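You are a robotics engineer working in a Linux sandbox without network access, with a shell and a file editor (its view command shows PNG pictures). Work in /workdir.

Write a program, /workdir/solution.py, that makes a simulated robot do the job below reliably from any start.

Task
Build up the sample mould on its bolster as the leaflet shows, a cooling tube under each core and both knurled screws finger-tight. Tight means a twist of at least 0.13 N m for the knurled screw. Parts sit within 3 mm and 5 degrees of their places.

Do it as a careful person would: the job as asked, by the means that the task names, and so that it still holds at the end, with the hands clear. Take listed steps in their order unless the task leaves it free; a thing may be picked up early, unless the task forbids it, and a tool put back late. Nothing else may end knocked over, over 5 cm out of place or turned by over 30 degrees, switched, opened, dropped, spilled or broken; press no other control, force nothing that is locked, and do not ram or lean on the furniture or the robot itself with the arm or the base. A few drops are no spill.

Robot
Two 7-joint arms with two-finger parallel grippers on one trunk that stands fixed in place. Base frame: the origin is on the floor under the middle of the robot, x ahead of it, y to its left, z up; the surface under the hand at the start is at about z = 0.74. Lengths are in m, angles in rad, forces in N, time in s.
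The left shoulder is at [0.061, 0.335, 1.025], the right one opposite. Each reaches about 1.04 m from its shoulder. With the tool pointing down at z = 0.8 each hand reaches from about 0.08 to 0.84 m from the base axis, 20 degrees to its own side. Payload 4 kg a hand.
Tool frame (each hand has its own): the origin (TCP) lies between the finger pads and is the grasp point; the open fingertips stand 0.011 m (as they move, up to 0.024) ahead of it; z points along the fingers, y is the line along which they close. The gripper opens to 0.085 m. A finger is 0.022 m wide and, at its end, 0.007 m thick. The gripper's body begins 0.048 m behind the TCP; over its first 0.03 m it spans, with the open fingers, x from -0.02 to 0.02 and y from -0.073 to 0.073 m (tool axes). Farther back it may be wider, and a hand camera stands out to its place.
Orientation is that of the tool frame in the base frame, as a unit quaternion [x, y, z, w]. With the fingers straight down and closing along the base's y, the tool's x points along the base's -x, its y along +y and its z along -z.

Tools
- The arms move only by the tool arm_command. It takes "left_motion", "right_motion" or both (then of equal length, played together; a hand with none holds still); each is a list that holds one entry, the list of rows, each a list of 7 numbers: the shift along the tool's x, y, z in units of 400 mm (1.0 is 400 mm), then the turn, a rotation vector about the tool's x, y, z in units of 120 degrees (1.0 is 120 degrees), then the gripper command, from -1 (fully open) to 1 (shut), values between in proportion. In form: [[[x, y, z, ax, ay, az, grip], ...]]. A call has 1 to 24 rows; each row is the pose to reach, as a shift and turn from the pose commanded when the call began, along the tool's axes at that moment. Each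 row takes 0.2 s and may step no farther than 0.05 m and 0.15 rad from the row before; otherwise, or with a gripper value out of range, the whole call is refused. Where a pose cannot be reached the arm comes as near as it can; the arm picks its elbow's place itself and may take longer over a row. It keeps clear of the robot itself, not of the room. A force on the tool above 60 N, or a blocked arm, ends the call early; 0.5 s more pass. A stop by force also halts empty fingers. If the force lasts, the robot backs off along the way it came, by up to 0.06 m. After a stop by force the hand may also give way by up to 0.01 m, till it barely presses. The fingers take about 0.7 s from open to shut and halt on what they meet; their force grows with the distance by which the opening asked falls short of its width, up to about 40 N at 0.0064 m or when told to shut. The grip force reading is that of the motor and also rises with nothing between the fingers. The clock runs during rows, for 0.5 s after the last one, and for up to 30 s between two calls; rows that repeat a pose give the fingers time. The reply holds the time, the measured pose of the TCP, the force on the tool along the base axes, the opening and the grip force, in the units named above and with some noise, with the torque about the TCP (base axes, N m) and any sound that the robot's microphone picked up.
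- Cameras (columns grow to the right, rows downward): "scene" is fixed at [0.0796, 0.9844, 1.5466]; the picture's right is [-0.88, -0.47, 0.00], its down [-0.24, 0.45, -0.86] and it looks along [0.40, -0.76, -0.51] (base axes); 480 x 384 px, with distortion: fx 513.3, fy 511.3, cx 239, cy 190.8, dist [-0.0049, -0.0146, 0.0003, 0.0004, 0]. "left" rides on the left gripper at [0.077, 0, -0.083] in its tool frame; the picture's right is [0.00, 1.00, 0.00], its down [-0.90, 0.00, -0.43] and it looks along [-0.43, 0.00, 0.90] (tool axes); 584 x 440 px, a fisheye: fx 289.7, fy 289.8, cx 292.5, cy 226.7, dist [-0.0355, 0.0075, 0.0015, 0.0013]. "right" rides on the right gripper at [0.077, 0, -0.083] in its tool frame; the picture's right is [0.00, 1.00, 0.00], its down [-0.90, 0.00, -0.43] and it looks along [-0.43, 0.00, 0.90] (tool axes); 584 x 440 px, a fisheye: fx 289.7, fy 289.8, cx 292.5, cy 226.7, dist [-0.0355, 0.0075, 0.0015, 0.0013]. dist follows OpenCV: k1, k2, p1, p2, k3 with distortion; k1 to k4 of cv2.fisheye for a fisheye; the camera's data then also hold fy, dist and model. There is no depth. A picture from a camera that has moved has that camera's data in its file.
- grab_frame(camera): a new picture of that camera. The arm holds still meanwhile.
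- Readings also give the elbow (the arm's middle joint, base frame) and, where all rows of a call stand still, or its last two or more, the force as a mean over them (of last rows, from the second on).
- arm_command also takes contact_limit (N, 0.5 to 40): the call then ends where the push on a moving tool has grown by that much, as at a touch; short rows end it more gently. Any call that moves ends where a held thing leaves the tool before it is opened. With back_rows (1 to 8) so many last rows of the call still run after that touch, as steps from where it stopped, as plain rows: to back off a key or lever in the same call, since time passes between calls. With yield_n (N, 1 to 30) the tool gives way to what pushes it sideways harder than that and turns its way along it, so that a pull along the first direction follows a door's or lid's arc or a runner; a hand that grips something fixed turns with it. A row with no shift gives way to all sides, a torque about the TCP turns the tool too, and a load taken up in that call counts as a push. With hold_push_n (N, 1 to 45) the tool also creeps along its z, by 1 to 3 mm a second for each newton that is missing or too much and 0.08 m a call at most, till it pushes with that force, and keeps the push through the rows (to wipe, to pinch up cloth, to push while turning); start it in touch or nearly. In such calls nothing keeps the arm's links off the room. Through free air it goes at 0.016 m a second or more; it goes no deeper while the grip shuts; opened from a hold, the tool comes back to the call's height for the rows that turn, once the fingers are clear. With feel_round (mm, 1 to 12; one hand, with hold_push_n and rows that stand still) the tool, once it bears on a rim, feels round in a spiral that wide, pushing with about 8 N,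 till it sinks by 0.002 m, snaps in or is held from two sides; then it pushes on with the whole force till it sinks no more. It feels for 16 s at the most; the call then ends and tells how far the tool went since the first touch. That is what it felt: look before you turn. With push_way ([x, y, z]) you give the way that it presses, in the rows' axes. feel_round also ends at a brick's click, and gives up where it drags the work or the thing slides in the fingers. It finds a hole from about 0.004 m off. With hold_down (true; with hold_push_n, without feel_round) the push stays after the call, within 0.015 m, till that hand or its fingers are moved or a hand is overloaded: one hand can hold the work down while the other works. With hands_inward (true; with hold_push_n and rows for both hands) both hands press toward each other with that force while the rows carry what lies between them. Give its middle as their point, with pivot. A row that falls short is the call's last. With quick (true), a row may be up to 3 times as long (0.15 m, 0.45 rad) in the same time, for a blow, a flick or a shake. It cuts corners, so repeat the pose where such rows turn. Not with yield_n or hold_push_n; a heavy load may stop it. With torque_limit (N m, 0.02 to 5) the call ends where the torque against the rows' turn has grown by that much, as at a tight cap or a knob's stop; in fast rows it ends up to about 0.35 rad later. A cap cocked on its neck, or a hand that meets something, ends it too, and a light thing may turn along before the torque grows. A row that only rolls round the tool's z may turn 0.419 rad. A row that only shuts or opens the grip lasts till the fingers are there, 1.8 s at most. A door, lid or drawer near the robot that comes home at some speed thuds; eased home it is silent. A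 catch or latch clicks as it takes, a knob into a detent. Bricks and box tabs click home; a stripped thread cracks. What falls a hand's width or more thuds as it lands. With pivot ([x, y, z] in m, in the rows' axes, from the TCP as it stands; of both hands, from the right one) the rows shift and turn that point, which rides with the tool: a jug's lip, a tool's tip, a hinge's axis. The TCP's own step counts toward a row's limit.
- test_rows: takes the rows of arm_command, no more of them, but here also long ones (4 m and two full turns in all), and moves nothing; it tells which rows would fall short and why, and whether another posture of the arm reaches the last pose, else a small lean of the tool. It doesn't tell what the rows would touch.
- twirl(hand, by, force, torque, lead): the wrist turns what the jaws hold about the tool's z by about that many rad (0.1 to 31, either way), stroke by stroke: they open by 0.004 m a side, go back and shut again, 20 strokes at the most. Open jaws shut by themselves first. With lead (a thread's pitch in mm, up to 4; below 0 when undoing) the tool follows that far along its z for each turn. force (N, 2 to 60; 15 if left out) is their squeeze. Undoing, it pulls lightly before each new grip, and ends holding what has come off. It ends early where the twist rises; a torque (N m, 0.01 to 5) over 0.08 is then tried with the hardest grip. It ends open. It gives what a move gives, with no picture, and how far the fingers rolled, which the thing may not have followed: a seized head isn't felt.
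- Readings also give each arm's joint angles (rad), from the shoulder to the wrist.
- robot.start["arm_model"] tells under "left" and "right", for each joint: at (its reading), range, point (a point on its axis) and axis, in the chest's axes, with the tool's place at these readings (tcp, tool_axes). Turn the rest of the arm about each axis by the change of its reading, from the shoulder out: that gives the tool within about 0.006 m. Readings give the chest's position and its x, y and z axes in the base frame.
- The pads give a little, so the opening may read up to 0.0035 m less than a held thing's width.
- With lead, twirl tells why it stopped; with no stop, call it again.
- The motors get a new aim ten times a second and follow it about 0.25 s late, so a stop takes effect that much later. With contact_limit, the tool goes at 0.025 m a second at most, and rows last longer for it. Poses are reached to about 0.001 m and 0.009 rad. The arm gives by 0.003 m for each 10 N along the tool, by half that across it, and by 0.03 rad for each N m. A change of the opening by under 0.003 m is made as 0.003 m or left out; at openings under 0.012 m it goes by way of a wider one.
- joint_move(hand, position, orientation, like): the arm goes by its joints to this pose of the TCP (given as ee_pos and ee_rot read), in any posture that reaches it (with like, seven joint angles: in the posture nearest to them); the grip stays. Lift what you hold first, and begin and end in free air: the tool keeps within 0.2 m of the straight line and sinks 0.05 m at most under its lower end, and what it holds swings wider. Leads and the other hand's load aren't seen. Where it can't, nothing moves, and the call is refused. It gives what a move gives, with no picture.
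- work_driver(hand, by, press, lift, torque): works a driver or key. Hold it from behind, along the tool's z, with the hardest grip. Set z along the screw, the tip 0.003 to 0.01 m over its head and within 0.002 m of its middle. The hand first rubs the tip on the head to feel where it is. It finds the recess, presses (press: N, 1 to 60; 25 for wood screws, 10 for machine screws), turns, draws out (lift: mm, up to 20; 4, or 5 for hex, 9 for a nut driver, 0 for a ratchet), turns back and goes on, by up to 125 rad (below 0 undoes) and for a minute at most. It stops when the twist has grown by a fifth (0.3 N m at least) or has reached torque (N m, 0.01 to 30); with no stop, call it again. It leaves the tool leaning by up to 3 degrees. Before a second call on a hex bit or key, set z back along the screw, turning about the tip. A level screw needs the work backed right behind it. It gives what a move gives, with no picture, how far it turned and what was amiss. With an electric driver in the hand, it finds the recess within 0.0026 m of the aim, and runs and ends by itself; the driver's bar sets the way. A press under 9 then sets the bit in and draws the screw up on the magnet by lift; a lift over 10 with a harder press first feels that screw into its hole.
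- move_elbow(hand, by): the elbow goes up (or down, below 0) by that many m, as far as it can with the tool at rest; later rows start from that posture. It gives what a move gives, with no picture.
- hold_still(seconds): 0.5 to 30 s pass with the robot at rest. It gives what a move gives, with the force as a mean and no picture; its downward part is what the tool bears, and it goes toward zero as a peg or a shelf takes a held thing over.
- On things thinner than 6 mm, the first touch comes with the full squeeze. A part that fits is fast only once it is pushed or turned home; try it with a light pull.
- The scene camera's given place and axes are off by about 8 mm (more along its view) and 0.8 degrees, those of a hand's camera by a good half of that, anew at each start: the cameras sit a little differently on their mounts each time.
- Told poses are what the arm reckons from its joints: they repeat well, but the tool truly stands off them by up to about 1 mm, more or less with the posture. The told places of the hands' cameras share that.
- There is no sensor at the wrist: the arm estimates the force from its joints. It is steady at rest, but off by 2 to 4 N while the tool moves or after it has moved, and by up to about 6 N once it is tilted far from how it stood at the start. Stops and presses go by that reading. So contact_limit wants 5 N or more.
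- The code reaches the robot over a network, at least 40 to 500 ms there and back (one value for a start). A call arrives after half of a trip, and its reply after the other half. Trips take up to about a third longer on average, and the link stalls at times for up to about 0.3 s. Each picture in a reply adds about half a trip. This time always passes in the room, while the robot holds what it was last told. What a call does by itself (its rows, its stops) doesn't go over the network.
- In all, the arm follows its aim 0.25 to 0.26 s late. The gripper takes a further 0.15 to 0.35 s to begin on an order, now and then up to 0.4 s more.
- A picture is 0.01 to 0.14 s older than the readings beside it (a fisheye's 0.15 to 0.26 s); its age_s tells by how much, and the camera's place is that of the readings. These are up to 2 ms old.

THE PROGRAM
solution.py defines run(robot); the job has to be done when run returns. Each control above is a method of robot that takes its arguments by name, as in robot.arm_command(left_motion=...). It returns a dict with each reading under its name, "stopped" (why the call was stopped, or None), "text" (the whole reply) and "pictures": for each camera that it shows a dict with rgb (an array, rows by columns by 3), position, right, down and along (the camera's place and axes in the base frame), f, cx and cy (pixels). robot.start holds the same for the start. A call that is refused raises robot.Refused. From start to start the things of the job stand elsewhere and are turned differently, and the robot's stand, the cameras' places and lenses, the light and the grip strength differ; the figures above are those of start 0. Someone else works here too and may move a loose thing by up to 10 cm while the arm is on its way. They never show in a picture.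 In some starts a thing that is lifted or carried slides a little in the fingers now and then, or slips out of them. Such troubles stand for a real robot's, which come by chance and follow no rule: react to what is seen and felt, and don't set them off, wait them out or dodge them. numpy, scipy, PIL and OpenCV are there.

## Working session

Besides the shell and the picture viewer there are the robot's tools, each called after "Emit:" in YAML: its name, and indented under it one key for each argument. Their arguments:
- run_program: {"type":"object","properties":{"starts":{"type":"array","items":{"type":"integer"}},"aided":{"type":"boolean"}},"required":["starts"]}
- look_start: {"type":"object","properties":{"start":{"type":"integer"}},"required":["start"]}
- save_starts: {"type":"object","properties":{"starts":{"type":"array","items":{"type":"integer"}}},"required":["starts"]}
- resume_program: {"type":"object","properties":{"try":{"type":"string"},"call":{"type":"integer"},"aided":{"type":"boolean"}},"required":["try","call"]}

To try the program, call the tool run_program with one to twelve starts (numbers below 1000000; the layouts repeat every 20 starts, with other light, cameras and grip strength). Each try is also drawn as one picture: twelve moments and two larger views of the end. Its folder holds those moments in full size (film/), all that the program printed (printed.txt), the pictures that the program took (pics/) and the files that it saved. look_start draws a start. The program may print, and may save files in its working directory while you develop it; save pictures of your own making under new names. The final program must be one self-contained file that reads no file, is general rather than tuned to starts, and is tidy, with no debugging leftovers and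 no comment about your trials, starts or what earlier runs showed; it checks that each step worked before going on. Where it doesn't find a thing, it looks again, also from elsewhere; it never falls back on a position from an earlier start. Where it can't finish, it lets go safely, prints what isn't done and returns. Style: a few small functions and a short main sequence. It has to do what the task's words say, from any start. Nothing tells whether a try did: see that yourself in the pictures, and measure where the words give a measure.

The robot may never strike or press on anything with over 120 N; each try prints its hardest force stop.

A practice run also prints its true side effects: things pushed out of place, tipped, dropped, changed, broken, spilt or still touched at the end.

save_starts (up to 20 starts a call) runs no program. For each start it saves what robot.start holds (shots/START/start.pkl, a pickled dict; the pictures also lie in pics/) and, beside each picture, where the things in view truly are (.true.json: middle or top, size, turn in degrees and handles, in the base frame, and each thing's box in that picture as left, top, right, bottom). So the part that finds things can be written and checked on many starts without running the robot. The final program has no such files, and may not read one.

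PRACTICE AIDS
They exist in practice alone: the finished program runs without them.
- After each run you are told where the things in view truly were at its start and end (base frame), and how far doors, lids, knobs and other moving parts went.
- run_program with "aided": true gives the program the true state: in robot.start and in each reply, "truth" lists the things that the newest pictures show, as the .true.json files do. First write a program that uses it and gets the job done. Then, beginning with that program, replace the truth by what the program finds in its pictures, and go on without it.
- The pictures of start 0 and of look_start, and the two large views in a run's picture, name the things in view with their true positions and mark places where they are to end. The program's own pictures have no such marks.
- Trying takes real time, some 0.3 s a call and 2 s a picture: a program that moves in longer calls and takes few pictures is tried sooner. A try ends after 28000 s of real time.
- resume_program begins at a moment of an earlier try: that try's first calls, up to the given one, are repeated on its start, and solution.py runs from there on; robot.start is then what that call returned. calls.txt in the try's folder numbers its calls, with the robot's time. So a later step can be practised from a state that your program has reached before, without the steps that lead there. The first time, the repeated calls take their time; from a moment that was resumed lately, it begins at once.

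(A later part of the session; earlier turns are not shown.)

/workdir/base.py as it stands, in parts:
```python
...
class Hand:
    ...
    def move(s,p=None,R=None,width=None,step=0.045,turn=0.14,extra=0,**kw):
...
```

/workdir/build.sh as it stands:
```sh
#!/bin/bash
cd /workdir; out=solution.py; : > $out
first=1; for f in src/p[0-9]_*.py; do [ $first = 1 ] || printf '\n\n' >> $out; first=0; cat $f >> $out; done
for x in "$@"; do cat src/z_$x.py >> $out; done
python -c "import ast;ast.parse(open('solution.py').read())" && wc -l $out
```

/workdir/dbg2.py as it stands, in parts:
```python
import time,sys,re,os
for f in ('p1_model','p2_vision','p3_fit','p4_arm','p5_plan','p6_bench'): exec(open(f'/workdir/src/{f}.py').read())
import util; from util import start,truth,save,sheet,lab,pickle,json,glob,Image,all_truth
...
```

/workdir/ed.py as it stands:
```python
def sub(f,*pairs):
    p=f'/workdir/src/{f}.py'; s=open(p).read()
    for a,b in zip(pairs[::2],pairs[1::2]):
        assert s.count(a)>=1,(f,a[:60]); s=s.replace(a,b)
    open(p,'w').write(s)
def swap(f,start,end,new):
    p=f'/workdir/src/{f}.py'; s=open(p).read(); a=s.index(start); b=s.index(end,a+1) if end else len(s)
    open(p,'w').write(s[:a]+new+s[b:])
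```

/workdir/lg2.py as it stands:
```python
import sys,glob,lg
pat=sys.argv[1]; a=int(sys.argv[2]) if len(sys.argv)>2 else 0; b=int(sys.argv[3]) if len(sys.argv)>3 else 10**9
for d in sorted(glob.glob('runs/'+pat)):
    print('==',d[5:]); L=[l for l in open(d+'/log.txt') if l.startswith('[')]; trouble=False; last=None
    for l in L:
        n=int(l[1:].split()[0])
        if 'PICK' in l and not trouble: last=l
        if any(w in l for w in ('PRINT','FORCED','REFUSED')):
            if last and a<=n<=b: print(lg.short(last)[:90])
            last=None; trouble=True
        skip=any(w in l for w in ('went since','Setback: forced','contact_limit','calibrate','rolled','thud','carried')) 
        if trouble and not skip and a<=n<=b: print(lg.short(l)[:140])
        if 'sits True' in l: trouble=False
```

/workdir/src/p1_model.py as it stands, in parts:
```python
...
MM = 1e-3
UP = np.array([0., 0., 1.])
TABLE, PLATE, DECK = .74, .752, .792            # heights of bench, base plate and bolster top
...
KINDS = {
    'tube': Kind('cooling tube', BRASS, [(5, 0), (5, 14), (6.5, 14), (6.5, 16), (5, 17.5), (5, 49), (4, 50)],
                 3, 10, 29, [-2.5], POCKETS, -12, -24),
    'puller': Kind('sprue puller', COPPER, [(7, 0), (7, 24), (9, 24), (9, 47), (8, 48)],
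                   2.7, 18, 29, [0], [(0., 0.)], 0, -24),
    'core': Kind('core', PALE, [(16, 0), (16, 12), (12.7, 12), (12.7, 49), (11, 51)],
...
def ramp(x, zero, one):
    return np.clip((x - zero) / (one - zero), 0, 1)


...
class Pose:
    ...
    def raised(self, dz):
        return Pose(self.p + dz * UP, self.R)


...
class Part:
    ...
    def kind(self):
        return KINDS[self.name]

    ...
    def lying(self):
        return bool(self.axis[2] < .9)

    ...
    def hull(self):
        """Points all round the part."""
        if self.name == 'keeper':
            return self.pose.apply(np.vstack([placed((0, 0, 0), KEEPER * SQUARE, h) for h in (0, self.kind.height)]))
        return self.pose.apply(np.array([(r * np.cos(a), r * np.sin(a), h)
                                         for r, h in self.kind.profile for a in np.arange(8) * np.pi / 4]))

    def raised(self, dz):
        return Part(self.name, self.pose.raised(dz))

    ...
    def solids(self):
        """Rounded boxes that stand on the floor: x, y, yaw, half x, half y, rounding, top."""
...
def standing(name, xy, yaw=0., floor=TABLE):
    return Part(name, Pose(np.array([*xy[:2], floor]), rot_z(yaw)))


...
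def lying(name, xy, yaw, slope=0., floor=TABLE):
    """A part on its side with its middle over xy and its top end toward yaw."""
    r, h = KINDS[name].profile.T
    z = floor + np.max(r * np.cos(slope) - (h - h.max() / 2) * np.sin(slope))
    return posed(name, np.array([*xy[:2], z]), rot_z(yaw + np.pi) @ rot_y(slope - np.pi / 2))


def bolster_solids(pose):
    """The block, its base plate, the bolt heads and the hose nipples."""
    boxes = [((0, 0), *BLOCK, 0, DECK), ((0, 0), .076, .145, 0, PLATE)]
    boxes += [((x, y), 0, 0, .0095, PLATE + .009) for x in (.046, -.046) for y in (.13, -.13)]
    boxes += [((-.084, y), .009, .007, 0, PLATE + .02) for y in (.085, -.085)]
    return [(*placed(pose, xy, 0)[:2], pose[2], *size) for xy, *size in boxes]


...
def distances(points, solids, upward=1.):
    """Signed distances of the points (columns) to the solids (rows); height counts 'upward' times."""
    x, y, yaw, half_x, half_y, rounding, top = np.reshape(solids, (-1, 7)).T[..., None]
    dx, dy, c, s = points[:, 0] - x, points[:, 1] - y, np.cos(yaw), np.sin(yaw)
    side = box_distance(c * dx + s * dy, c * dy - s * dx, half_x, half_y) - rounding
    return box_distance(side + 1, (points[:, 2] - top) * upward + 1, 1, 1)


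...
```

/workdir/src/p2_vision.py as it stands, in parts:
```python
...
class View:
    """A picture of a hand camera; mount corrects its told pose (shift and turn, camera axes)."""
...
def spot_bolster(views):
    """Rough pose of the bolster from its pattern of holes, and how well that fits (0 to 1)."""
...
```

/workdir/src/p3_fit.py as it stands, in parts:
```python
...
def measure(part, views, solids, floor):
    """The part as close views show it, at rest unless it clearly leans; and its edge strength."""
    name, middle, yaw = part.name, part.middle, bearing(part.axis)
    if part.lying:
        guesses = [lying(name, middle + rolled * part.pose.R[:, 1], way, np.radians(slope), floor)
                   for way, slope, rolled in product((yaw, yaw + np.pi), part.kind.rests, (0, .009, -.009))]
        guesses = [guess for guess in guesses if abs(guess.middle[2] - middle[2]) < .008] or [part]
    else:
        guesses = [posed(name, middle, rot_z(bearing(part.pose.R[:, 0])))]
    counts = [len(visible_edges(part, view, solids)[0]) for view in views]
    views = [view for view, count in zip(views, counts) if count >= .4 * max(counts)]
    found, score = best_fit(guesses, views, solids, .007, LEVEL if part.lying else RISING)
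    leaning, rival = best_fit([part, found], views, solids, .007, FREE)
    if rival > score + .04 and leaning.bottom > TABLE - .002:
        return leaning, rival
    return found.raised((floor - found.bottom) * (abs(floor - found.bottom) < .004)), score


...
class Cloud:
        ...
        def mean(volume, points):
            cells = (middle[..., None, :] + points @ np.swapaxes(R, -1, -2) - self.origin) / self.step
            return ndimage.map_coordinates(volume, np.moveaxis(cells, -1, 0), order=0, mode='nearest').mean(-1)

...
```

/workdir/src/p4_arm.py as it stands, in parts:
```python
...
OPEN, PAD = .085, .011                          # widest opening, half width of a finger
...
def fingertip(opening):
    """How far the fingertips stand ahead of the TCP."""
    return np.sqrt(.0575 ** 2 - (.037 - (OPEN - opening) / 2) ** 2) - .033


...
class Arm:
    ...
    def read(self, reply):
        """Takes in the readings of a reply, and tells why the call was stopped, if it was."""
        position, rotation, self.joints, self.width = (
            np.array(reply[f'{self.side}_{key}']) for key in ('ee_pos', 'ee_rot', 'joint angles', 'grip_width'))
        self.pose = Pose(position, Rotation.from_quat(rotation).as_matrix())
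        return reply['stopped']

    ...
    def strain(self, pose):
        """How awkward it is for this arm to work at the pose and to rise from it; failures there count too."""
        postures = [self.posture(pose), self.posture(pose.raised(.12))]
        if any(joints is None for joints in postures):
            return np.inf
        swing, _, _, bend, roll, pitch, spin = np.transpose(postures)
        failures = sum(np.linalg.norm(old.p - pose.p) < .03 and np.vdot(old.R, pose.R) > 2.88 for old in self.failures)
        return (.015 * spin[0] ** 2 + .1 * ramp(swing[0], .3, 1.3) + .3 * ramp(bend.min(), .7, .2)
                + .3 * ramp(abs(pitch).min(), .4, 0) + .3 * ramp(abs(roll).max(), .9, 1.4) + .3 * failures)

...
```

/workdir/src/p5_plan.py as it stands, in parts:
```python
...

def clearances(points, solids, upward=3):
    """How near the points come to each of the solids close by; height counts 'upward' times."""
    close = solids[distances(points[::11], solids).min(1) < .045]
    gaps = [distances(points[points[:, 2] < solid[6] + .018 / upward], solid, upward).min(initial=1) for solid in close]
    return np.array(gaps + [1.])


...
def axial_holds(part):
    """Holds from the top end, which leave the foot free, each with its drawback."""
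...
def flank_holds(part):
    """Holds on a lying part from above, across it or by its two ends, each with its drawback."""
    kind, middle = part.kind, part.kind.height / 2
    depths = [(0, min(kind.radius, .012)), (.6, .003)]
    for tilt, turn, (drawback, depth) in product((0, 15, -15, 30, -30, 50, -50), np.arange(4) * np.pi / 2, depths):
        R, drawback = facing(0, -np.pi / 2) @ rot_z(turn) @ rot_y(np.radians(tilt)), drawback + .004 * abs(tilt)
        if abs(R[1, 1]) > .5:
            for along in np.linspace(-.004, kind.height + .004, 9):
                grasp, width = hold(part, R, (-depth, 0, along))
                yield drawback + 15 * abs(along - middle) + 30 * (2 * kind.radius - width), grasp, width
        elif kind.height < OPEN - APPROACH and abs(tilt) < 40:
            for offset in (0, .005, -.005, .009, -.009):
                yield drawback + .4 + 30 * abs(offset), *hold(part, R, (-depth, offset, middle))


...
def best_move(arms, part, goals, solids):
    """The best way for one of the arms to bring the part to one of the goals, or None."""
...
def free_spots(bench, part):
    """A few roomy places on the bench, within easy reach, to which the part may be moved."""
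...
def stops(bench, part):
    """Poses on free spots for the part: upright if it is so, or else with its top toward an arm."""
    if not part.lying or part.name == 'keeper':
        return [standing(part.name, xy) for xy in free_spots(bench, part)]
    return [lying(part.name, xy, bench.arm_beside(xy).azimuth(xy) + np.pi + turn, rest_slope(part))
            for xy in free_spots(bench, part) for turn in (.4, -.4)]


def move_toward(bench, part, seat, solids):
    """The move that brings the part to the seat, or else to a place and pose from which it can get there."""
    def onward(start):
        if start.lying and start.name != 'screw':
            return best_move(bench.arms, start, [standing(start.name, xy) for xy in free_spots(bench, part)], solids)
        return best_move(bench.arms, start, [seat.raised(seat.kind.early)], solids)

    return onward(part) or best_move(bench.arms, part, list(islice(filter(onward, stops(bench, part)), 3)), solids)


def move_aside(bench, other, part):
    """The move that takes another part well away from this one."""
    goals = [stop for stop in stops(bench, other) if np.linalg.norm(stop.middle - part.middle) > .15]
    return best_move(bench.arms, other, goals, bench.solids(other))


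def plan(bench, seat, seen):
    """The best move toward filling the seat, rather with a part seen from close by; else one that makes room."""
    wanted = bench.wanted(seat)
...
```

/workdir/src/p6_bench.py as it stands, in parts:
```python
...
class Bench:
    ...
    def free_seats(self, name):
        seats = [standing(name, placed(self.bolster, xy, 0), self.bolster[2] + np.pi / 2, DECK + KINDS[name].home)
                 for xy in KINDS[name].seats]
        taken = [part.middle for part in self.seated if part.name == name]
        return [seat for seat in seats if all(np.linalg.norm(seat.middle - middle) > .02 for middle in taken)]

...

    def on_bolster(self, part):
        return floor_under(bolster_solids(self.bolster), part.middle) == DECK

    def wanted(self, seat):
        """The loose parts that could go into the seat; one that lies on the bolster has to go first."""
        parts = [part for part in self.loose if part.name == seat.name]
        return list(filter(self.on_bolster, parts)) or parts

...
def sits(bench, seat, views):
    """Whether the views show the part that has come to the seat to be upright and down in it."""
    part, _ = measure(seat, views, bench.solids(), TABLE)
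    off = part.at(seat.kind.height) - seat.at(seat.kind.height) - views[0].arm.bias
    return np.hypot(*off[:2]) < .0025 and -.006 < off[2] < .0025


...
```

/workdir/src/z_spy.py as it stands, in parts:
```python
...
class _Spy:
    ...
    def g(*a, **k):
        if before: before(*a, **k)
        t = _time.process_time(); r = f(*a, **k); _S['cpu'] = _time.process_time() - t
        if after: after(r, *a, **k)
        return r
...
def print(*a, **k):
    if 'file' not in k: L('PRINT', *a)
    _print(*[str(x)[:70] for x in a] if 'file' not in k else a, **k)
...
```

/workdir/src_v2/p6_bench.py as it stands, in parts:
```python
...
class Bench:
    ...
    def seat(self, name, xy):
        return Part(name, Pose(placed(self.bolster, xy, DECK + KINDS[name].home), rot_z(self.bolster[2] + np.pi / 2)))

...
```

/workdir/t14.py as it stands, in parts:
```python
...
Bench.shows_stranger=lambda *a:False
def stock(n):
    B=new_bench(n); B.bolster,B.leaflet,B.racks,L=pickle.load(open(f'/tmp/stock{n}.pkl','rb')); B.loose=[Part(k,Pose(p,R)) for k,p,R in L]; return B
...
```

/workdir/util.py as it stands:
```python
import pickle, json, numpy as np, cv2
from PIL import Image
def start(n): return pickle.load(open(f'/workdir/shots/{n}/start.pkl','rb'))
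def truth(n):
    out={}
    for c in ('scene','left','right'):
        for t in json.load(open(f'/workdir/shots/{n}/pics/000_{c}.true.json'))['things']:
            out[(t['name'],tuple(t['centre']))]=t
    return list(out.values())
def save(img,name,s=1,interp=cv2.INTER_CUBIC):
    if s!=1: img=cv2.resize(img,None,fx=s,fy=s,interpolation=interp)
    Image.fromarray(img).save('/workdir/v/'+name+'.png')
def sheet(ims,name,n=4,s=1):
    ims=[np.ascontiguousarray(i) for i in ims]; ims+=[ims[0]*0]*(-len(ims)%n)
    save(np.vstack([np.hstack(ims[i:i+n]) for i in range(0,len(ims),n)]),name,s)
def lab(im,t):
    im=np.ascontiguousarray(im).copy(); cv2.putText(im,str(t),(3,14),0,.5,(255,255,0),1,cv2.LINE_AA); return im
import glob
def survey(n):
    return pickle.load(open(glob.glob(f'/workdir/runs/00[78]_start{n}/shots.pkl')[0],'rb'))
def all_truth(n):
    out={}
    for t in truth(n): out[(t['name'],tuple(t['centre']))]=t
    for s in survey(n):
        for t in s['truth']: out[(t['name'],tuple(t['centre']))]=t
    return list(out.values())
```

```bash
cd /workdir && export OMP_NUM_THREADS=1 OPENBLAS_NUM_THREADS=1; cat > u19.py <<'EOF'
exec(open('dbg2.py').read())
def cover(kind,R,tip):
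    h=np.linspace(0,kind.height,101); x,y,z=((h[:,None]*UP-tip)@R).T
    return ((abs(x)<PAD-MM/2)&(z<-MM/2)&(z>-.035)).mean()*kind.height*1e3
for name in ('tube','puller','core','screw','thick'):
    p=lying(name,(0,0),0,np.radians(KINDS[name].rests[0]))
    print(name,'axial',[ (round(d,2),round(w*1e3),round(cover(p.kind,g.R,g.p+g.R[:,2]*fingertip(w)))) for d,g,w in axial_holds(p)][:21:2])
p=lying('screw',(0,0),0,0)
fl=sorted([(round(d,2),round(w*1e3),round(cover(p.kind,g.R,g.p+g.R[:,2]*fingertip(w))),round(np.degrees(np.arcsin(g.R[2,2])))) for d,g,w in flank_holds(p) if w and abs(g.R[1,1])>.5])
print(len(fl),[tuple(map(float,f)) for f in fl[::2][:60]])
EOF
python u19.py; ls /tmp/stock*.pkl | wc -l
```

```text
tube axial [(0.0, 10, 7), (0.21, 10, 3), (0.14, 10, 8), (0.02, 10, 6), (0.23, 0, 2), (0.17, 10, 10), (0.05, 10, 6), (0.26, 0, 0), (0.19, 10, 15), (0.09, 10, 6), (0.3, 0, 0)]
puller axial [(0.0, 18, 11), (0.21, 18, 4), (0.14, 18, 12), (0.02, 18, 11), (0.23, 0, 2), (0.17, 18, 13), (0.05, 18, 10), (0.26, 0, 0), (0.19, 18, 15), (0.09, 18, 10), (0.3, 0, 0)]
core axial [(0.0, 25, 19), (0.21, 25, 4), (0.14, 25, 13), (0.02, 25, 16), (0.23, 0, 2), (0.17, 25, 18), (0.05, 25, 14), (0.26, 0, 1), (0.19, 25, 24), (0.09, 25, 12), (0.3, 0, 0)]
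screw axial [(0.0, 20, 8), (0.21, 20, 4), (0.14, 20, 8), (0.02, 20, 8), (0.23, 0, 2), (0.17, 20, 9), (0.05, 20, 7), (0.26, 0, 0), (0.19, 20, 11), (0.09, 20, 5), (0.3, 0, 0)]
thick axial [(0.0, 20, 18), (0.21, 20, 3), (0.14, 20, 13), (0.02, 20, 16), (0.23, 0, 2), (0.17, 20, 17), (0.05, 20, 14), (0.26, 0, 1), (0.19, 20, 25), (0.09, 20, 12), (0.3, 0, 0)]
228 [(0.0, 20.0, 21.0, 0.0), (0.06, 20.0, 22.0, -15.0), (0.06, 20.0, 22.0, 15.0), (0.07, 20.0, 21.0, 0.0), (0.08, 20.0, 21.0, 0.0), (0.12, 20.0, 18.0, -30.0), (0.12, 20.0, 18.0, 30.0), (0.13, 20.0, 20.0, 15.0), (0.13, 20.0, 22.0, -15.0), (0.14, 20.0, 20.0, -15.0), (0.14, 20.0, 22.0, 15.0), (0.15, 20.0, 16.0, 0.0), (0.19, 20.0, 18.0, -30.0), (0.2, 20.0, 15.0, -30.0), (0.2, 20.0, 16.0, -50.0), (0.2, 20.0, 18.0, 30.0), (0.21, 20.0, 15.0, -15.0), (0.21, 20.0, 18.0, 15.0), (0.23, 20.0, 11.0, 0.0), (0.27, 20.0, 10.0, -30.0), (0.27, 20.0, 16.0, -50.0), (0.27, 20.0, 18.0, 30.0), (0.28, 20.0, 10.0, -50.0), (0.28, 20.0, 16.0, 50.0), (0.29, 20.0, 10.0, -15.0), (0.29, 20.0, 13.0, 15.0), (0.3, 20.0, 7.0, 0.0), (0.32, 18.0, 18.0, -30.0), (0.34, 20.0, 5.0, -30.0), (0.34, 20.0, 15.0, 30.0), (0.35, 20.0, 5.0, -50.0), (0.35, 20.0, 16.0, -50.0), (0.35, 20.0, 16.0, 50.0), (0.36, 20.0, 5.0, -15.0), (0.36, 20.0, 9.0, 15.0), (0.38, 14.0, 16.0, 50.0), (0.39, 14.0, 18.0, -15.0), (0.42, 20.0, 10.0, 30.0), (0.43, 20.0, 16.0, 50.0), (0.45, 10.0, 16.0, 0.0), (0.47, 18.0, 16.0, -50.0), (0.49, 10.0, 15.0, 30.0), (0.5, 20.0, 12.0, 50.0), (0.51, 10.0, 15.0, 15.0), (0.52, 10.0, 11.0, 0.0), (0.57, 10.0, 10.0, 30.0), (0.57, 10.0, 10.0, 50.0), (0.58, 10.0, 10.0, 15.0), (0.58, 10.0, 13.0, -15.0), (0.6, 10.0, 7.0, 0.0), (0.6, 20.0, 21.0, 0.0), (0.64, 10.0, 5.0, 30.0), (0.64, 10.0, 15.0, -30.0), (0.65, 10.0, 5.0, 50.0), (0.66, 10.0, 5.0, 15.0), (0.66, 10.0, 9.0,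 -15.0), (0.66, 20.0, 21.0, -15.0), (0.66, 20.0, 21.0, 15.0), (0.68, 14.0, 12.0, -50.0), (0.68, 20.0, 21.0, 0.0)]
20
```

```bash
cd /workdir && export OMP_NUM_THREADS=1 OPENBLAS_NUM_THREADS=1; nproc; cp -r src src_v4; python - <<'EOF'
from ed import *
swap('p6_bench','    def on_bolster','    def wanted','''    def on_bolster(self, part):
        """Whether some of the part lies on or over the bolster's top."""
        points = np.vstack([part.middle, part.hull()])
        over = distances(points * (1, 1, 0), bolster_solids(self.bolster)[0])[0] < 0
        return (over & (points[:, 2] > DECK - .004)).any()

''')
sub('p3_fit','''    if rival > score + .04 and leaning.bottom > TABLE - .002:
''','''    propped = part.lying and distances(found.hull(), solids).min() < -.002
    if rival > score + .04 * (not propped) and leaning.bottom > TABLE - .002:
''')
sub('p4_arm','.3 * ramp(abs(roll).max(), .9, 1.4)','.6 * ramp(abs(roll).max(), .9, 1.5)')
sub('p5_plan','(0, 15, -15, 30, -30, 50, -50)','(0, 15, -15, 30, -30, 45, -45, 60, -60)','np.linspace(-.004, kind.height + .004, 9)','np.linspace(0, kind.height, 9)',
 '''            for xy in free_spots(bench, part) for turn in (.4, -.4)]''','''            for turns in ((.4, -.4), (1.5, -1.5)) for xy in free_spots(bench, part) for turn in turns]''')
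swap('p5_plan','def move_toward','def move_aside','''def move_toward(bench, part, seat, solids):
    """The move that brings the part toward the seat, or else to a place and pose from which that is easier."""
    def onward(start):
        if start.lying and start.name != 'screw':
            return best_move(bench.arms, start, [standing(start.name, xy) for xy in free_spots(bench, part)], solids)
        return best_move(bench.arms, start, [seat.raised(seat.kind.early)], solids)

    direct = onward(part)
    if cost_of(direct) < .8:
        return direct
    easier = (stop for stop in stops(bench, part) if cost_of(onward(stop)) < cost_of(direct) - .4)
    while goals := list(islice(easier, 4)):
        if cost_of(staged := best_move(bench.arms, part, goals, solids)) < cost_of(direct) - .3:
            return staged
    return direct


''')
sub('p5_plan','''def clearances(''','''def cost_of(move):
    return move.cost if move else np.inf


def clearances(''')
sub('p6_bench','''    return np.hypot(*off[:2]) < .0025 and -.006 < off[2] < .0025''','''    return np.hypot(*off[:2]) < max(.0025, .045 * seat.kind.height) and -.006 < off[2] < .003''')
EOF
sed -i 's/^def stock(n):/def dislodge(b,p): print("DRAG",p.name); raise Trouble()\ndef stock(n):/' t14.py
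(python t14.py 0 1 2 3 4 5 6 7 8 9 > /tmp/a.txt 2>&1 &  python t14.py 10 11 12 13 14 15 16 17 18 19 > /tmp/b.txt 2>&1; wait); cat /tmp/a.txt /tmp/b.txt
```

```text
1
/workdir/t14.py:14: RuntimeWarning: invalid value encountered in arccos
  B.loose.remove(m.part); tl=np.degrees(np.arccos(-m.pick.R[2,2]))
0 34 thin> c0.0 t0 g26.1 w16
1 21 screw> c0.4 t0 g4.5 w20 | screw> c0.8 tnan g4.5 w32
2 15 screw> c0.4 t0 g4.5 w20 | screw> c0.4 t0 g4.5 w20
3 21 
4 14 screw> c0.5 t15 g4.5 w20 | screw> c0.8 t0 g2.1 w20
5 27 screw> c0.4 t0 g4.5 w20 | screw> c0.5 t15 g4.5 w20
6 17 
7 14 keeper c0.7 t12 g1.6 w44 o0 | screw> c0.3 t0 g4.5 w20 | screw> c0.4 t0 g4.5 w20
8 25 screw> c0.4 tnan g4.5 w20 | screw> c0.4 t0 g4.5 w20
9 12 screw> c0.4 t0 g4.5 w20
/workdir/t14.py:14: RuntimeWarning: invalid value encountered in arccos
  B.loose.remove(m.part); tl=np.degrees(np.arccos(-m.pick.R[2,2]))
10 22 screw> c0.4 t0 g4.5 w20 | screw> c0.5 t0 g4.5 w20
11 12 screw> c0.4 t0 g4.5 w20
12 8 
13 22 screw> c0.5 t0 g4.5 w20
14 11 screw> c0.5 t15 g4.5 w20
15 13 screw> c0.8 t0 g4.5 w32
16 18 tube> c0.2 t58 g7.2 w10 | keeper c1.2 t36 g1.1 w44 o0 | screw> c0.4 tnan g4.5 w20 | screw> c0.3 t0 g4.5 w20
17 11 screw> c1.1 t15 g4.1 w10
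DRAG screw
18 37 screw> c0.6 t0 g4.5 w20 | screw:NONE[[0.081, -0.136]]
19 14 screw> c0.3 t0 g4.5 w20
```

```bash
cd /workdir && export OMP_NUM_THREADS=1 OPENBLAS_NUM_THREADS=1; cat > u20.py <<'EOF'
__name__='x'
exec(open('t14.py').read())
B=stock(0)
for name in KINDS:
    if name=='thin': break
    for s in B.free_seats(name): B.seated.append(s)
B.loose=[p for p in B.loose if p.name=='thin']
p=B.loose[0]; s=B.free_seats('thin')[0]
print(p.middle,s.middle,cost_of(best_move(B.arms,p,[s],B.solids(p))))
EOF
python u20.py; ./build.sh spy
```

```text
[ 0.70711655 -0.28161708  0.784     ] [ 0.57295248 -0.21491634  0.812     ] 0.024380543572332884
1716 solution.py
```

Emit:
run_program:
  starts: [100,101,102,104,105,118]
  aided: true

```text
start 100: the program ran to its end; ended at 2139 s after 847 calls; force stops 0; side effects: none; picture: runs/019_start100/film.png
truly, at the start (base frame, m): brass cooling tube middle [0.571, 0.192, 0.765], turned 74.0 degrees; mould core middle [0.651, 0.156, 0.766], turned 110.0 degrees; bronze stripper ring middle [0.654, -0.462, 0.746], turned 179.0 degrees; brass cooling tube middle [0.524, 0.056, 0.765], turned 148.0 degrees; mould core middle [0.481, -0.128, 0.766], turned 72.0 degrees; bronze stripper ring middle [0.485, -0.226, 0.746], turned -172.0 degrees; brass cooling tube middle [0.657, 0.037, 0.765], turned -143.0 degrees; mould core middle [0.712, 0.326, 0.766], turned -85.0 degrees; bronze stripper ring middle [0.557, -0.369, 0.746], turned 2.0 degrees; brass cooling tube middle [0.494, -0.004, 0.765], turned 128.0 degrees; mould core middle [0.58, 0.124, 0.766], turned -144.0 degrees; bronze stripper ring middle [0.729, -0.23, 0.746], turned 88.0 degrees; keeper bar middle [0.727, 0.102, 0.746],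 turned -97.0 degrees; keeper bar middle [0.669, -0.348, 0.746], turned -6.0 degrees; copper sprue puller middle [0.441, -0.318, 0.764], turned -69.0 degrees; thick guide pillar middle [0.437, -0.378, 0.784], turned -44.0 degrees
truly, at the end (base frame, m): mould core middle [0.584, -0.166, 0.806], turned 80.0 degrees; bronze stripper ring middle [0.656, -0.166, 0.81], turned -120.0 degrees; mould core middle [0.656, -0.074, 0.806], turned 76.0 degrees; bronze stripper ring middle [0.657, -0.074, 0.81], turned -148.0 degrees; mould core middle [0.584, -0.074, 0.806], turned -130.0 degrees; bronze stripper ring middle [0.584, -0.074, 0.81], turned 47.0 degrees; mould core middle [0.656, -0.166, 0.806], turned -179.0 degrees; bronze stripper ring middle [0.584, -0.166, 0.81], turned 150.0 degrees; keeper bar middle [0.584, -0.12, 0.798], turned -90.0 degrees; keeper bar middle [0.657, -0.12, 0.798], turned 90.0 degrees; copper sprue puller middle [0.62, -0.12, 0.792], turned -148.0 degrees; thick guide pillar middle [0.668, -0.024, 0.812], turned -44.0 degrees; thin guide pillar middle [0.572, -0.216, 0.812], turned -62.0 degrees; knurled screw middle [0.656, -0.12, 0.8], turned 73.0 degrees; knurled screw middle [0.584, -0.12, 0.8], turned -114.0 degrees
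Setback: the knurled screw does not sit in its place
Setback: a knurled screw did not get tight
calls 847 t 2138.6 cpu 108 MB 438

start 101: the program ran to its end; ended at 2374 s after 1085 calls; force stops 0; side effects: none; picture: runs/019_start101/film.png
truly, at the start (base frame, m): brass cooling tube middle [0.378, 0.403, 0.765], turned 152.0 degrees; mould core middle [0.735, 0.366, 0.766], turned -80.0 degrees; bronze stripper ring middle [0.412, -0.135, 0.746], turned 106.0 degrees; brass cooling tube middle [0.485, -0.023, 0.765], turned 103.0 degrees; mould core middle [0.64, 0.333, 0.766], turned -177.0 degrees; bronze stripper ring middle [0.69, -0.269, 0.746], turned -70.0 degrees; brass cooling tube middle [0.48, 0.41, 0.765], turned 136.0 degrees; mould core middle [0.803, 0.197, 0.766], turned -156.0 degrees; bronze stripper ring middle [0.55, -0.494, 0.746], turned 177.0 degrees; brass cooling tube middle [0.384, 0.01, 0.765], turned 78.0 degrees; mould core middle [0.703, 0.166, 0.766], turned -179.0 degrees; bronze stripper ring middle [0.743, -0.387, 0.746], turned -79.0 degrees; keeper bar middle [0.565, 0.23, 0.746], turned -139.0 degrees; keeper bar middle [0.576, -0.289, 0.746], turned -108.0 degrees; copper sprue puller middle [0.392, -0.064, 0.764], turned 140.0 degrees; thick guide pillar middle [0.71, -0.201, 0.784], turned -12.0 degrees
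truly, at the end (base frame, m): mould core middle [0.534, 0.026, 0.806], turned -122.0 degrees; bronze stripper ring middle [0.535, 0.026, 0.81], turned 120.0 degrees; mould core middle [0.606, 0.026, 0.806], turned 153.0 degrees; bronze stripper ring middle [0.607, -0.065, 0.81], turned -60.0 degrees; mould core middle [0.534, -0.066, 0.806], turned 133.0 degrees; bronze stripper ring middle [0.606, 0.027, 0.81], turned -120.0 degrees; mould core middle [0.606, -0.066, 0.806], turned 150.0 degrees; bronze stripper ring middle [0.534, -0.066, 0.81], turned -31.0 degrees; keeper bar middle [0.534, -0.02, 0.798], turned 89.0 degrees; keeper bar middle [0.606, -0.02, 0.798], turned -90.0 degrees; copper sprue puller middle [0.57, -0.02, 0.792], turned 145.0 degrees; thick guide pillar middle [0.618, 0.076, 0.812], turned 18.0 degrees; thin guide pillar middle [0.522, -0.116, 0.812], turned 50.0 degrees; knurled screw middle [0.606, -0.02, 0.8], turned -52.0 degrees; knurled screw middle [0.534, -0.02, 0.8], turned -99.0 degrees
Setback: the core is not in the fingers
Setback: a place cannot be looked at
Setback: a place cannot be looked at
Setback: it found no way there; nothing moved
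calls 1083 t 2374.1 cpu 126 MB 431

start 102: the program ran to its end; ended at 2326 s after 835 calls; force stops 0; side effects: none; picture: runs/019_start102/film.png
truly, at the start (base frame, m): brass cooling tube middle [0.367, 0.341, 0.765], turned -48.0 degrees; mould core middle [0.546, 0.107, 0.766], turned -179.0 degrees; bronze stripper ring middle [0.649, -0.594, 0.746], turned -119.0 degrees; brass cooling tube middle [0.617, 0.127, 0.765], turned -131.0 degrees; mould core middle [0.682, -0.115, 0.766], turned -62.0 degrees; bronze stripper ring middle [0.577, -0.554, 0.746], turned -78.0 degrees; brass cooling tube middle [0.531, 0.159, 0.765], turned 60.0 degrees; mould core middle [0.686, 0.066, 0.766], turned -62.0 degrees; bronze stripper ring middle [0.383, -0.467, 0.746], turned 84.0 degrees; brass cooling tube middle [0.385, 0.3, 0.765], turned -125.0 degrees; mould core middle [0.526, 0.321, 0.766], turned -13.0 degrees; bronze stripper ring middle [0.408, -0.228, 0.746], turned -142.0 degrees; keeper bar middle [0.425, -0.017, 0.746], turned 49.0 degrees; keeper bar middle [0.588, -0.322, 0.746], turned 16.0 degrees; copper sprue puller middle [0.768, -0.424, 0.764], turned 106.0 degrees; thick guide pillar middle [0.394, -0.163, 0.784], turned 96.0 degrees
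truly, at the end (base frame, m): mould core middle [0.606, -0.166, 0.806], turned 148.0 degrees; bronze stripper ring middle [0.606, -0.074, 0.81], turned -44.0 degrees; mould core middle [0.606, -0.074, 0.806], turned -47.0 degrees; bronze stripper ring middle [0.606, -0.166, 0.81], turned 0.0 degrees; mould core middle [0.534, -0.166, 0.806], turned -90.0 degrees; bronze stripper ring middle [0.535, -0.167, 0.81], turned 150.0 degrees; mould core middle [0.534, -0.074, 0.806], turned -61.0 degrees; bronze stripper ring middle [0.535, -0.075, 0.81], turned -151.0 degrees; keeper bar middle [0.534, -0.12, 0.798], turned 90.0 degrees; keeper bar middle [0.606, -0.12, 0.798], turned 89.0 degrees; copper sprue puller middle [0.57, -0.12, 0.792], turned 131.0 degrees; thick guide pillar middle [0.618, -0.024, 0.812], turned 96.0 degrees; thin guide pillar middle [0.522, -0.216, 0.812], turned -126.0 degrees; knurled screw middle [0.606, -0.12, 0.8], turned 58.0 degrees; knurled screw middle [0.534, -0.12, 0.8], turned -82.0 degrees
Setback: a knurled screw did not get tight
calls 835 t 2326.1 cpu 72 MB 418

start 104: the program ran to its end; ended at 1726 s after 724 calls; force stops 0; side effects: none; picture: runs/019_start104/film.png
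truly, at the start (base frame, m): brass cooling tube middle [0.441, 0.104, 0.765], turned -4.0 degrees; mould core middle [0.741, 0.248, 0.766], turned -155.0 degrees; bronze stripper ring middle [0.46, -0.365, 0.746], turned 89.0 degrees; brass cooling tube middle [0.525, 0.27, 0.765], turned 45.0 degrees; mould core middle [0.646, -0.098, 0.766], turned 121.0 degrees; bronze stripper ring middle [0.548, -0.388, 0.746], turned 174.0 degrees; brass cooling tube middle [0.663, 0.14, 0.765], turned -66.0 degrees; mould core middle [0.335, 0.269, 0.766], turned -107.0 degrees; bronze stripper ring middle [0.552, -0.529, 0.746], turned -132.0 degrees; brass cooling tube middle [0.379, 0.05, 0.765], turned -1.0 degrees; mould core middle [0.448, 0.275, 0.766], turned 7.0 degrees; bronze stripper ring middle [0.495, -0.297, 0.746], turned 78.0 degrees; keeper bar middle [0.384, -0.077, 0.746], turned 68.0 degrees; keeper bar middle [0.622, -0.311, 0.746], turned -96.0 degrees; copper sprue puller middle [0.38, -0.207, 0.764], turned 19.0 degrees; thick guide pillar middle [0.394, -0.527, 0.784], turned -174.0 degrees
truly, at the end (base frame, m): mould core middle [0.556, -0.116, 0.806], turned 145.0 degrees; bronze stripper ring middle [0.557, -0.115, 0.81], turned 134.0 degrees; mould core middle [0.556, -0.024, 0.806], turned 135.0 degrees; bronze stripper ring middle [0.484, -0.023, 0.81], turned -143.0 degrees; mould core middle [0.484, -0.115, 0.806], turned -134.0 degrees; bronze stripper ring middle [0.485, -0.115, 0.81], turned -72.0 degrees; mould core middle [0.484, -0.024, 0.806], turned -23.0 degrees; bronze stripper ring middle [0.556, -0.024, 0.81], turned 122.0 degrees; keeper bar middle [0.484, -0.069, 0.798], turned -90.0 degrees; keeper bar middle [0.556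, -0.069, 0.798], turned -90.0 degrees; copper sprue puller middle [0.52, -0.07, 0.792], turned 11.0 degrees; thick guide pillar middle [0.568, 0.026, 0.812], turned -115.0 degrees; thin guide pillar middle [0.472, -0.166, 0.812], turned -58.0 degrees; knurled screw middle [0.556, -0.07, 0.8], turned -69.0 degrees; knurled screw middle [0.484, -0.07, 0.8], turned -86.0 degrees
calls 724 t 1726.2 cpu 63 MB 321

start 105: the program ran to its end; ended at 224 s after 94 calls; force stops 0; side effects: none; picture: runs/019_start105/film.png
truly, at the start (base frame, m): brass cooling tube middle [0.318, 0.142, 0.765], turned -58.0 degrees; mould core middle [0.528, 0.14, 0.766], turned -56.0 degrees; bronze stripper ring middle [0.459, -0.271, 0.746], turned 55.0 degrees; brass cooling tube middle [0.369, 0.482, 0.765], turned 103.0 degrees; mould core middle [0.42, 0.384, 0.766], turned 178.0 degrees; bronze stripper ring middle [0.536, -0.229, 0.746], turned -79.0 degrees; brass cooling tube middle [0.279, -0.064, 0.765], turned 103.0 degrees; mould core middle [0.551, 0.355, 0.766], turned -161.0 degrees; bronze stripper ring middle [0.55, -0.057, 0.746], turned -109.0 degrees; brass cooling tube middle [0.557, 0.433, 0.765], turned -64.0 degrees; mould core middle [0.363, 0.421, 0.766], turned 60.0 degrees; bronze stripper ring middle [0.316, -0.457, 0.746], turned 145.0 degrees; keeper bar middle [0.479, 0.24, 0.746], turned 159.0 degrees; keeper bar middle [0.417, -0.192, 0.746], turned -2.0 degrees; copper sprue puller middle [0.292, 0.084, 0.764], turned 130.0 degrees; thick guide pillar middle [0.555, -0.124, 0.784], turned 41.0 degrees
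truly, at the end (base frame, m): mould core middle [0.528, 0.14, 0.766], turned -56.0 degrees; bronze stripper ring middle [0.459, -0.271, 0.746], turned 55.0 degrees; brass cooling tube middle [0.369, 0.482, 0.765], turned 103.0 degrees; mould core middle [0.42, 0.384, 0.766], turned 178.0 degrees; bronze stripper ring middle [0.536, -0.229, 0.746], turned -79.0 degrees; brass cooling tube middle [0.279, -0.064, 0.765], turned 103.0 degrees; mould core middle [0.551, 0.355, 0.766], turned -161.0 degrees; bronze stripper ring middle [0.55, -0.057, 0.746], turned -109.0 degrees; brass cooling tube middle [0.557, 0.433, 0.765], turned -64.0 degrees; mould core middle [0.363, 0.421, 0.766], turned 60.0 degrees; bronze stripper ring middle [0.316, -0.457, 0.746], turned 145.0 degrees; keeper bar middle [0.479, 0.24, 0.746], turned 159.0 degrees; keeper bar middle [0.417, -0.192, 0.746], turned -2.0 degrees; copper sprue puller middle [0.292, 0.084, 0.764], turned 130.0 degrees; thick guide pillar middle [0.555, -0.124, 0.784], turned 41.0 degrees; thin guide pillar middle [0.55, -0.374, 0.784], turned 47.0 degrees
Setback: the arm cannot go there straight
Setback: the arm cannot go there straight
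Setback: the arm cannot go there straight
Stopped: the bench could not be surveyed
Not done: cooling tube, 4 of 4 not in place
Not done: sprue puller, 1 of 1 not in place
Not done: core, 4 of 4 not in place
Not done: keeper bar, 2 of 2 not in place
Not done: knurled screw, 2 of 2 not in place
Not done: stripper ring, 4 of 4 not in place
Not done: thick guide pillar, 1 of 1 not in place
Not done: thin guide pillar, 1 of 1 not in place
Not done: knurled screw, 2 of 2 not tight
calls 91 t 223.6 cpu 8 MB 168

start 118: the program ran to its end; ended at 2777 s after 1218 calls; force stops 0; side effects: none; picture: runs/019_start118/film.png
truly, at the start (base frame, m): brass cooling tube middle [0.403, 0.103, 0.765], turned -147.0 degrees; mould core middle [0.574, 0.133, 0.766], turned -121.0 degrees; bronze stripper ring middle [0.384, -0.096, 0.746], turned 25.0 degrees; brass cooling tube middle [0.386, 0.062, 0.765], turned -138.0 degrees; mould core middle [0.511, 0.224, 0.766], turned -56.0 degrees; bronze stripper ring middle [0.475, -0.489, 0.746], turned -38.0 degrees; brass cooling tube middle [0.457, 0.166, 0.765], turned -4.0 degrees; mould core middle [0.51, 0.109, 0.766], turned 1.0 degrees; bronze stripper ring middle [0.6, -0.41, 0.746], turned -22.0 degrees; brass cooling tube middle [0.378, -0.019, 0.765], turned 79.0 degrees; mould core middle [0.336, 0.039, 0.766], turned -30.0 degrees; bronze stripper ring middle [0.344, -0.54, 0.746], turned -87.0 degrees; keeper bar middle [0.494, 0.419, 0.746], turned -14.0 degrees; keeper bar middle [0.572, -0.297, 0.746], turned -17.0 degrees; copper sprue puller middle [0.329, -0.402, 0.764], turned 4.0 degrees; thick guide pillar middle [0.386, -0.193, 0.784], turned -52.0 degrees
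truly, at the end (base frame, m): mould core middle [0.484, -0.024, 0.806], turned -122.0 degrees; bronze stripper ring middle [0.484, -0.116, 0.81], turned -172.0 degrees; mould core middle [0.556, -0.024, 0.806], turned -72.0 degrees; bronze stripper ring middle [0.557, -0.116, 0.81], turned 27.0 degrees; mould core middle [0.556, -0.116, 0.806], turned -13.0 degrees; bronze stripper ring middle [0.556, -0.024, 0.81], turned 38.0 degrees; mould core middle [0.484, -0.116, 0.806], turned -65.0 degrees; bronze stripper ring middle [0.484, -0.024, 0.81], turned -12.0 degrees; keeper bar middle [0.556, -0.07, 0.798], turned -89.0 degrees; keeper bar middle [0.484, -0.069, 0.798], turned -90.0 degrees; copper sprue puller middle [0.52, -0.07, 0.792], turned 30.0 degrees; thick guide pillar middle [0.568, 0.026, 0.812], turned -50.0 degrees; thin guide pillar middle [0.472, -0.166, 0.812], turned -127.0 degrees; knurled screw middle [0.556, -0.07, 0.8], turned 80.0 degrees; knurled screw middle [0.484, -0.07, 0.8], turned 120.0 degrees
Setback: the cooling tube is not in the fingers
Setback: it found no way there; nothing moved
Setback: stopped in row 4 (right hand): the held thing left the tool; the comma
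Setback: stopped in row 14 (right hand): the held thing left the tool; the comm
Setback: stopped in row 8 (right hand): the held thing left the tool; the comma
Setback: the stripper ring is not in the fingers
calls 1217 t 2777.0 cpu 189 MB 456
```

```bash
cd /workdir; cut -c1-330 runs/019_start105/log.txt | head -24; python lg2.py '019_start10[0-2]'
```

```text
[25 56s] calibrate [-1.7, 15.0, -18.2, 12.6, 18.7, -21.5] [280.0, 406.7, 16.4] 0.18
[29 74s] REFUSED joint_move it found no way there; nothing moved {'position': [0.14, 0.43, 1.01], 'like': [1.46, 0.99, -0.0, 0.41, -0.0, 1.41, 0.0]} [None, None]
[30 74s]     right hand would fall short: row 24 (row 24: the arm would meet the other arm; short by 0.008 m and 0.017 rad; no clear posture reaches the last pose from here; it does w
[30 74s]     no glide the arm cannot go there straight
[30 74s] PRINT Setback: the arm cannot go there straight
[55 126s] calibrate [1.4, 11.1, -30.7, 0.9, 20.2, -41.2] [277.1, 394.5, 34.9] 0.12
[59 146s] REFUSED joint_move it found no way there; nothing moved {'position': [0.14, 0.43, 1.01], 'like': [1.46, 0.99, -0.0, 0.41, -0.0, 1.41, 0.0]} [None, None]
[60 146s]     right hand would fall short: row 24 (row 24: the arm would meet the other arm; short by 0.008 m and 0.017 rad; no clear posture reaches the last pose from here; it does w
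[60 146s]     no glide the arm cannot go there straight
[60 146s] PRINT Setback: the arm cannot go there straight
[85 196s] calibrate [0.7, 14.8, -20.5, 10.2, 9.6, -13.2] [279.6, 400.6, 6.1] 0.14
[89 214s] REFUSED joint_move it found no way there; nothing moved {'position': [0.14, 0.43, 1.01], 'like': [1.46, 0.99, -0.0, 0.41, -0.0, 1.41, 0.0]} [None, None]
[90 214s]     right hand would fall short: row 23, 24 (row 23: the arm would meet the other arm; short by 0.004 m and 0.0 rad; no clear posture reaches the last pose from here; it does
[90 214s]     no glide the arm cannot go there straight
[90 214s] PRINT Setback: the arm cannot go there straight
[90 214s] PRINT Stopped: the bench could not be surveyed
[91 224s] PRINT Not done: cooling tube, 4 of 4 not in place
[91 224s] PRINT Not done: sprue puller, 1 of 1 not in place
[91 224s] PRINT Not done: core, 4 of 4 not in place
[91 224s] PRINT Not done: keeper bar, 2 of 2 not in place
[91 224s] PRINT Not done: knurled screw, 2 of 2 not in place
[91 224s] PRINT Not done: stripper ring, 4 of 4 not in place
[91 224s] PRINT Not done: thick guide pillar, 1 of 1 not in place
[91 224s] PRINT Not done: thin guide pillar, 1 of 1 not in place
== 019_start100
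[439] PICK screw right cost 0.66 at [815 -443 769] tilt 52 head 44 -> [656 -138 832] 38 -9
[463] PRINT the knurled screw does not sit in its place
[472] peaks [[663 -134 812]]
[484] stray deck [screw] -> [] screw at [659 -128 811] lean 60 0.64 cpu 7
[493] inspect screw shift [-0.1 0.3 0.2] lean 57 [0.51 0.66]
[493] PICK screw right cost 0.57 at [660 -140 841] tilt 19 head 96 -> [656 -138 832] 38 -90 w 20
[499] right hand would fall short: row 24 (row 24: joint 7 at its end (1 is at the shoulder); short by 0 m and 0.733 rad; another posture of
[499] no glide the arm cannot go there straight
[503] r feel [656 -135 830] w 0.0195 | it sank and bears again or is held from two sides; the com
[516] sits True screw [0.3 0.1 -0.1] [0.75 0.75]
[525] PICK screw right cost 0.86 at [440 -485 766] tilt 58 head 59 -> [584 -136 833] 32 -9
[570] PRINT a knurled screw did not get tight
[630] twirl r {by: 31 force: 15 torque: 0.25 lead: 1.5} [655 -119 833] w 0.0296 | the twist at the wrist rose to the torque asked for
[642] sits True screw [0.4 -0 0] [0.76 0.77]
== 019_start101
[265] PICK core left cost 0.07 at [640 332 787] tilt 0 head 0 -> [605 26 827] 0 -30 w 25.5
[287] REFUSED joint_move it found no way there; nothing moved {position: [0.08 -0.66 1.08] like: [-1.5 0.05 -0 1.71 -0 1.38 0]} [None None]
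[296] inspect core shift [-0.1 -0.4 0] lean 0 [0.67 0.67] err [-0.3 -0.1 -0.5] tilt 0
[296] PICK core left cost 0.12 at [697 167 788] tilt 12 head -15 -> [601 -62.4 828] 12 -45 w 25.5
[318] sits True core [-0.2 -0.5 0.1] [0.4 0.43] err [-0.6 0 -0.5] tilt 0
[354] PICK core left cost 0.20 at [794 202 789] tilt 24 head -30 -> [528 -57.5 829] 24 -60
[358] PRINT the core is not in the fingers
[371] peaks []
[426] peaks [[878 211 784] [842 175 872] [834 227 892]]
[426] PRINT a place cannot be looked at
[436] peaks []
[491] peaks [[878 211 784] [842 175 872] [834 227 892]]
[491] PRINT a place cannot be looked at
[547] survey MB 424 missing [] lying [(screw [450 29 750]) (screw [684 -133 750])]
[554] inspect core shift [0.4 -0.7 0] lean 0 [0.68 0.69] err [0.1 -0.5 -0.5] tilt 0
[554] PICK core left cost 0.27 at [864 219 788] tilt 36 head -30 -> [537 -52.3 828] 36 -105 w 25.5
[577] sits True core [0.5 -0.6 0.8] [0.42 0.42] err [-0.6 0.1 -0.5] tilt 0
[741] PICK screw left cost 0.29 at [608 228 766] tilt 58 head -36 -> [533 -3.1 833] 32 90 
[749] REFUSED joint_move it found no way there; nothing moved {position: [0.75 0.21 0.97] like: [0.25 0.59 0 1.78 -0.89 -0.25 -0.69]} [[0.92
[758] PRINT it found no way there; nothing moved
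[768] peaks [[615 166 836]]
[781] stray deck [screw] -> [screw] cpu 2
[837] peaks [[622 215 752]]
[849] stray bench [screw] -> [] screw at [631 212 750] lean 90 0.58 cpu 5
[858] inspect screw shift [-0.4 -0.2 0] lean 90 [0.57 0.58]
[858] PICK screw left cost 0.68 at [607 227 764] tilt 64 head -36 -> [529 -34.1 833] 26 -105 w 20
[881] sits True screw [-0 0.1 1.1] [0.72 0.72]
== 019_start102
[532] PICK screw right cost 0.35 at [643 -492 764] tilt 64 head 9 -> [535 -134 833] 26 -90
[577] PRINT a knurled screw did not get tight
[637] twirl r {by: 31 force: 15 torque: 0.25 lead: 1.5} [608 -119 833] w 0.0296 |
[639] twirl r {by: 31 force: 15 torque: 0.25 lead: 1.5} [607 -120 834] w 0.0296 | the twist at the wrist rose to the torque asked for
[651] sits True screw [0.3 0 0.1] [0.75 0.76]
```

```bash
cd /workdir && export OMP_NUM_THREADS=1 OPENBLAS_NUM_THREADS=1; ls runs/019_start105/pics | head -30 | tr '\n' ' '; cat util.py | head -40; python - <<'EOF'
from PIL import Image
import glob
fs=sorted(glob.glob('runs/019_start105/pics/*0_*.png'))
print(fs)
EOF
```

```text
000_left.json 000_left.png 000_right.json 000_right.png 000_scene.json 000_scene.png 006_left.json 006_left.png 009_left.json 009_left.png 013_left.json 013_left.png 016_left.json 016_left.png 020_left.json 020_left.png 024_left.json 024_left.png 028_left.json 028_left.png 032_left.json 032_left.png 038_right.json 038_right.png 045_left.json 045_left.png 049_left.json 049_left.png 053_left.json 053_left.png import pickle, json, numpy as np, cv2
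from PIL import Image
def start(n): return pickle.load(open(f'/workdir/shots/{n}/start.pkl','rb'))
def truth(n):
    out={}
    for c in ('scene','left','right'):
        for t in json.load(open(f'/workdir/shots/{n}/pics/000_{c}.true.json'))['things']:
            out[(t['name'],tuple(t['centre']))]=t
    return list(out.values())
def save(img,name,s=1,interp=cv2.INTER_CUBIC):
    if s!=1: img=cv2.resize(img,None,fx=s,fy=s,interpolation=interp)
    Image.fromarray(img).save('/workdir/v/'+name+'.png')
def sheet(ims,name,n=4,s=1):
    ims=[np.ascontiguousarray(i) for i in ims]; ims+=[ims[0]*0]*(-len(ims)%n)
    save(np.vstack([np.hstack(ims[i:i+n]) for i in range(0,len(ims),n)]),name,s)
def lab(im,t):
    im=np.ascontiguousarray(im).copy(); cv2.putText(im,str(t),(3,14),0,.5,(255,255,0),1,cv2.LINE_AA); return im
import glob
def survey(n):
    return pickle.load(open(glob.glob(f'/workdir/runs/00[78]_start{n}/shots.pkl')[0],'rb'))
def all_truth(n):
    out={}
    for t in truth(n): out[(t['name'],tuple(t['centre']))]=t
    for s in survey(n):
        for t in s['truth']: out[(t['name'],tuple(t['centre']))]=t
    return list(out.values())
['runs/019_start105/pics/000_left.png', 'runs/019_start105/pics/000_right.png', 'runs/019_start105/pics/000_scene.png', 'runs/019_start105/pics/020_left.png', 'runs/019_start105/pics/060_left.png']
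```

Emit:
save_starts:
  starts: [105]

```text
shots/105: start.pkl, pics/000_scene.true.json, pics/000_right.true.json, pics/000_left.true.json
```

```bash
cd /workdir && export OMP_NUM_THREADS=1 OPENBLAS_NUM_THREADS=1; cat > u21.py <<'EOF'
exec(open('dbg2.py').read())
cal=pickle.load(open('cal.pkl','rb'))
for n in list(range(20))+[105]:
    s=start(n); out=[]
    for side in ('left','right'):
        sc,p=spot_bolster([View(s['pictures'][side])]); out.append(f"{sc:.2f} err {np.linalg.norm(p[:2]-cal[n%20,'left'][6:8])*1e3:4.0f}")
    print(n,out,cal[n%20,'left'][6:9].round(3))
s=start(105); sheet([s['pictures'][k]['rgb'] for k in ('left','right')],'look',2)
EOF
python u21.py
```

```text
0 ['0.52 err    1', '0.91 err    4'] [ 0.621 -0.119  0.001]
1 ['0.90 err    9', '0.91 err    2'] [ 0.569 -0.02  -0.   ]
2 ['0.34 err    3', '0.85 err    3'] [ 0.57  -0.12  -0.003]
3 ['0.54 err    6', '0.54 err    6'] [ 0.62  -0.07  -0.003]
4 ['0.59 err    4', '0.90 err   11'] [ 0.521 -0.069 -0.   ]
5 ['0.83 err    4', '0.80 err   10'] [ 0.42   0.03  -0.002]
6 ['0.92 err    3', '0.91 err    1'] [ 0.519  0.029 -0.002]
7 ['0.86 err   17', '0.79 err    4'] [ 0.571 -0.069  0.002]
8 ['0.90 err    8', '0.67 err   14'] [0.57  0.031 0.001]
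9 ['0.89 err    5', '0.87 err    3'] [ 0.57  -0.119 -0.001]
10 ['0.86 err    4', '0.86 err   15'] [ 0.52  -0.02   0.001]
11 ['0.51 err    4', '0.67 err    7'] [ 0.62 -0.07 -0.  ]
12 ['0.55 err   13', '0.45 err    5'] [0.67  0.03  0.001]
13 ['0.91 err    6', '0.86 err    3'] [ 0.52   0.03  -0.003]
14 ['0.86 err    4', '0.92 err    9'] [0.47  0.03  0.002]
15 ['0.90 err    1', '0.91 err    2'] [ 0.571 -0.021 -0.002]
16 ['0.89 err    9', '0.88 err    6'] [ 0.471 -0.019  0.001]
17 ['0.55 err    7', '0.54 err   12'] [ 0.621  0.08  -0.   ]
18 ['0.85 err    6', '0.92 err    5'] [ 0.52  -0.07   0.001]
19 ['0.71 err    7', '0.85 err    7'] [ 0.57   0.03  -0.001]
105 ['0.84 err    4', '1.00 err  407'] [ 0.42   0.03  -0.002]
```

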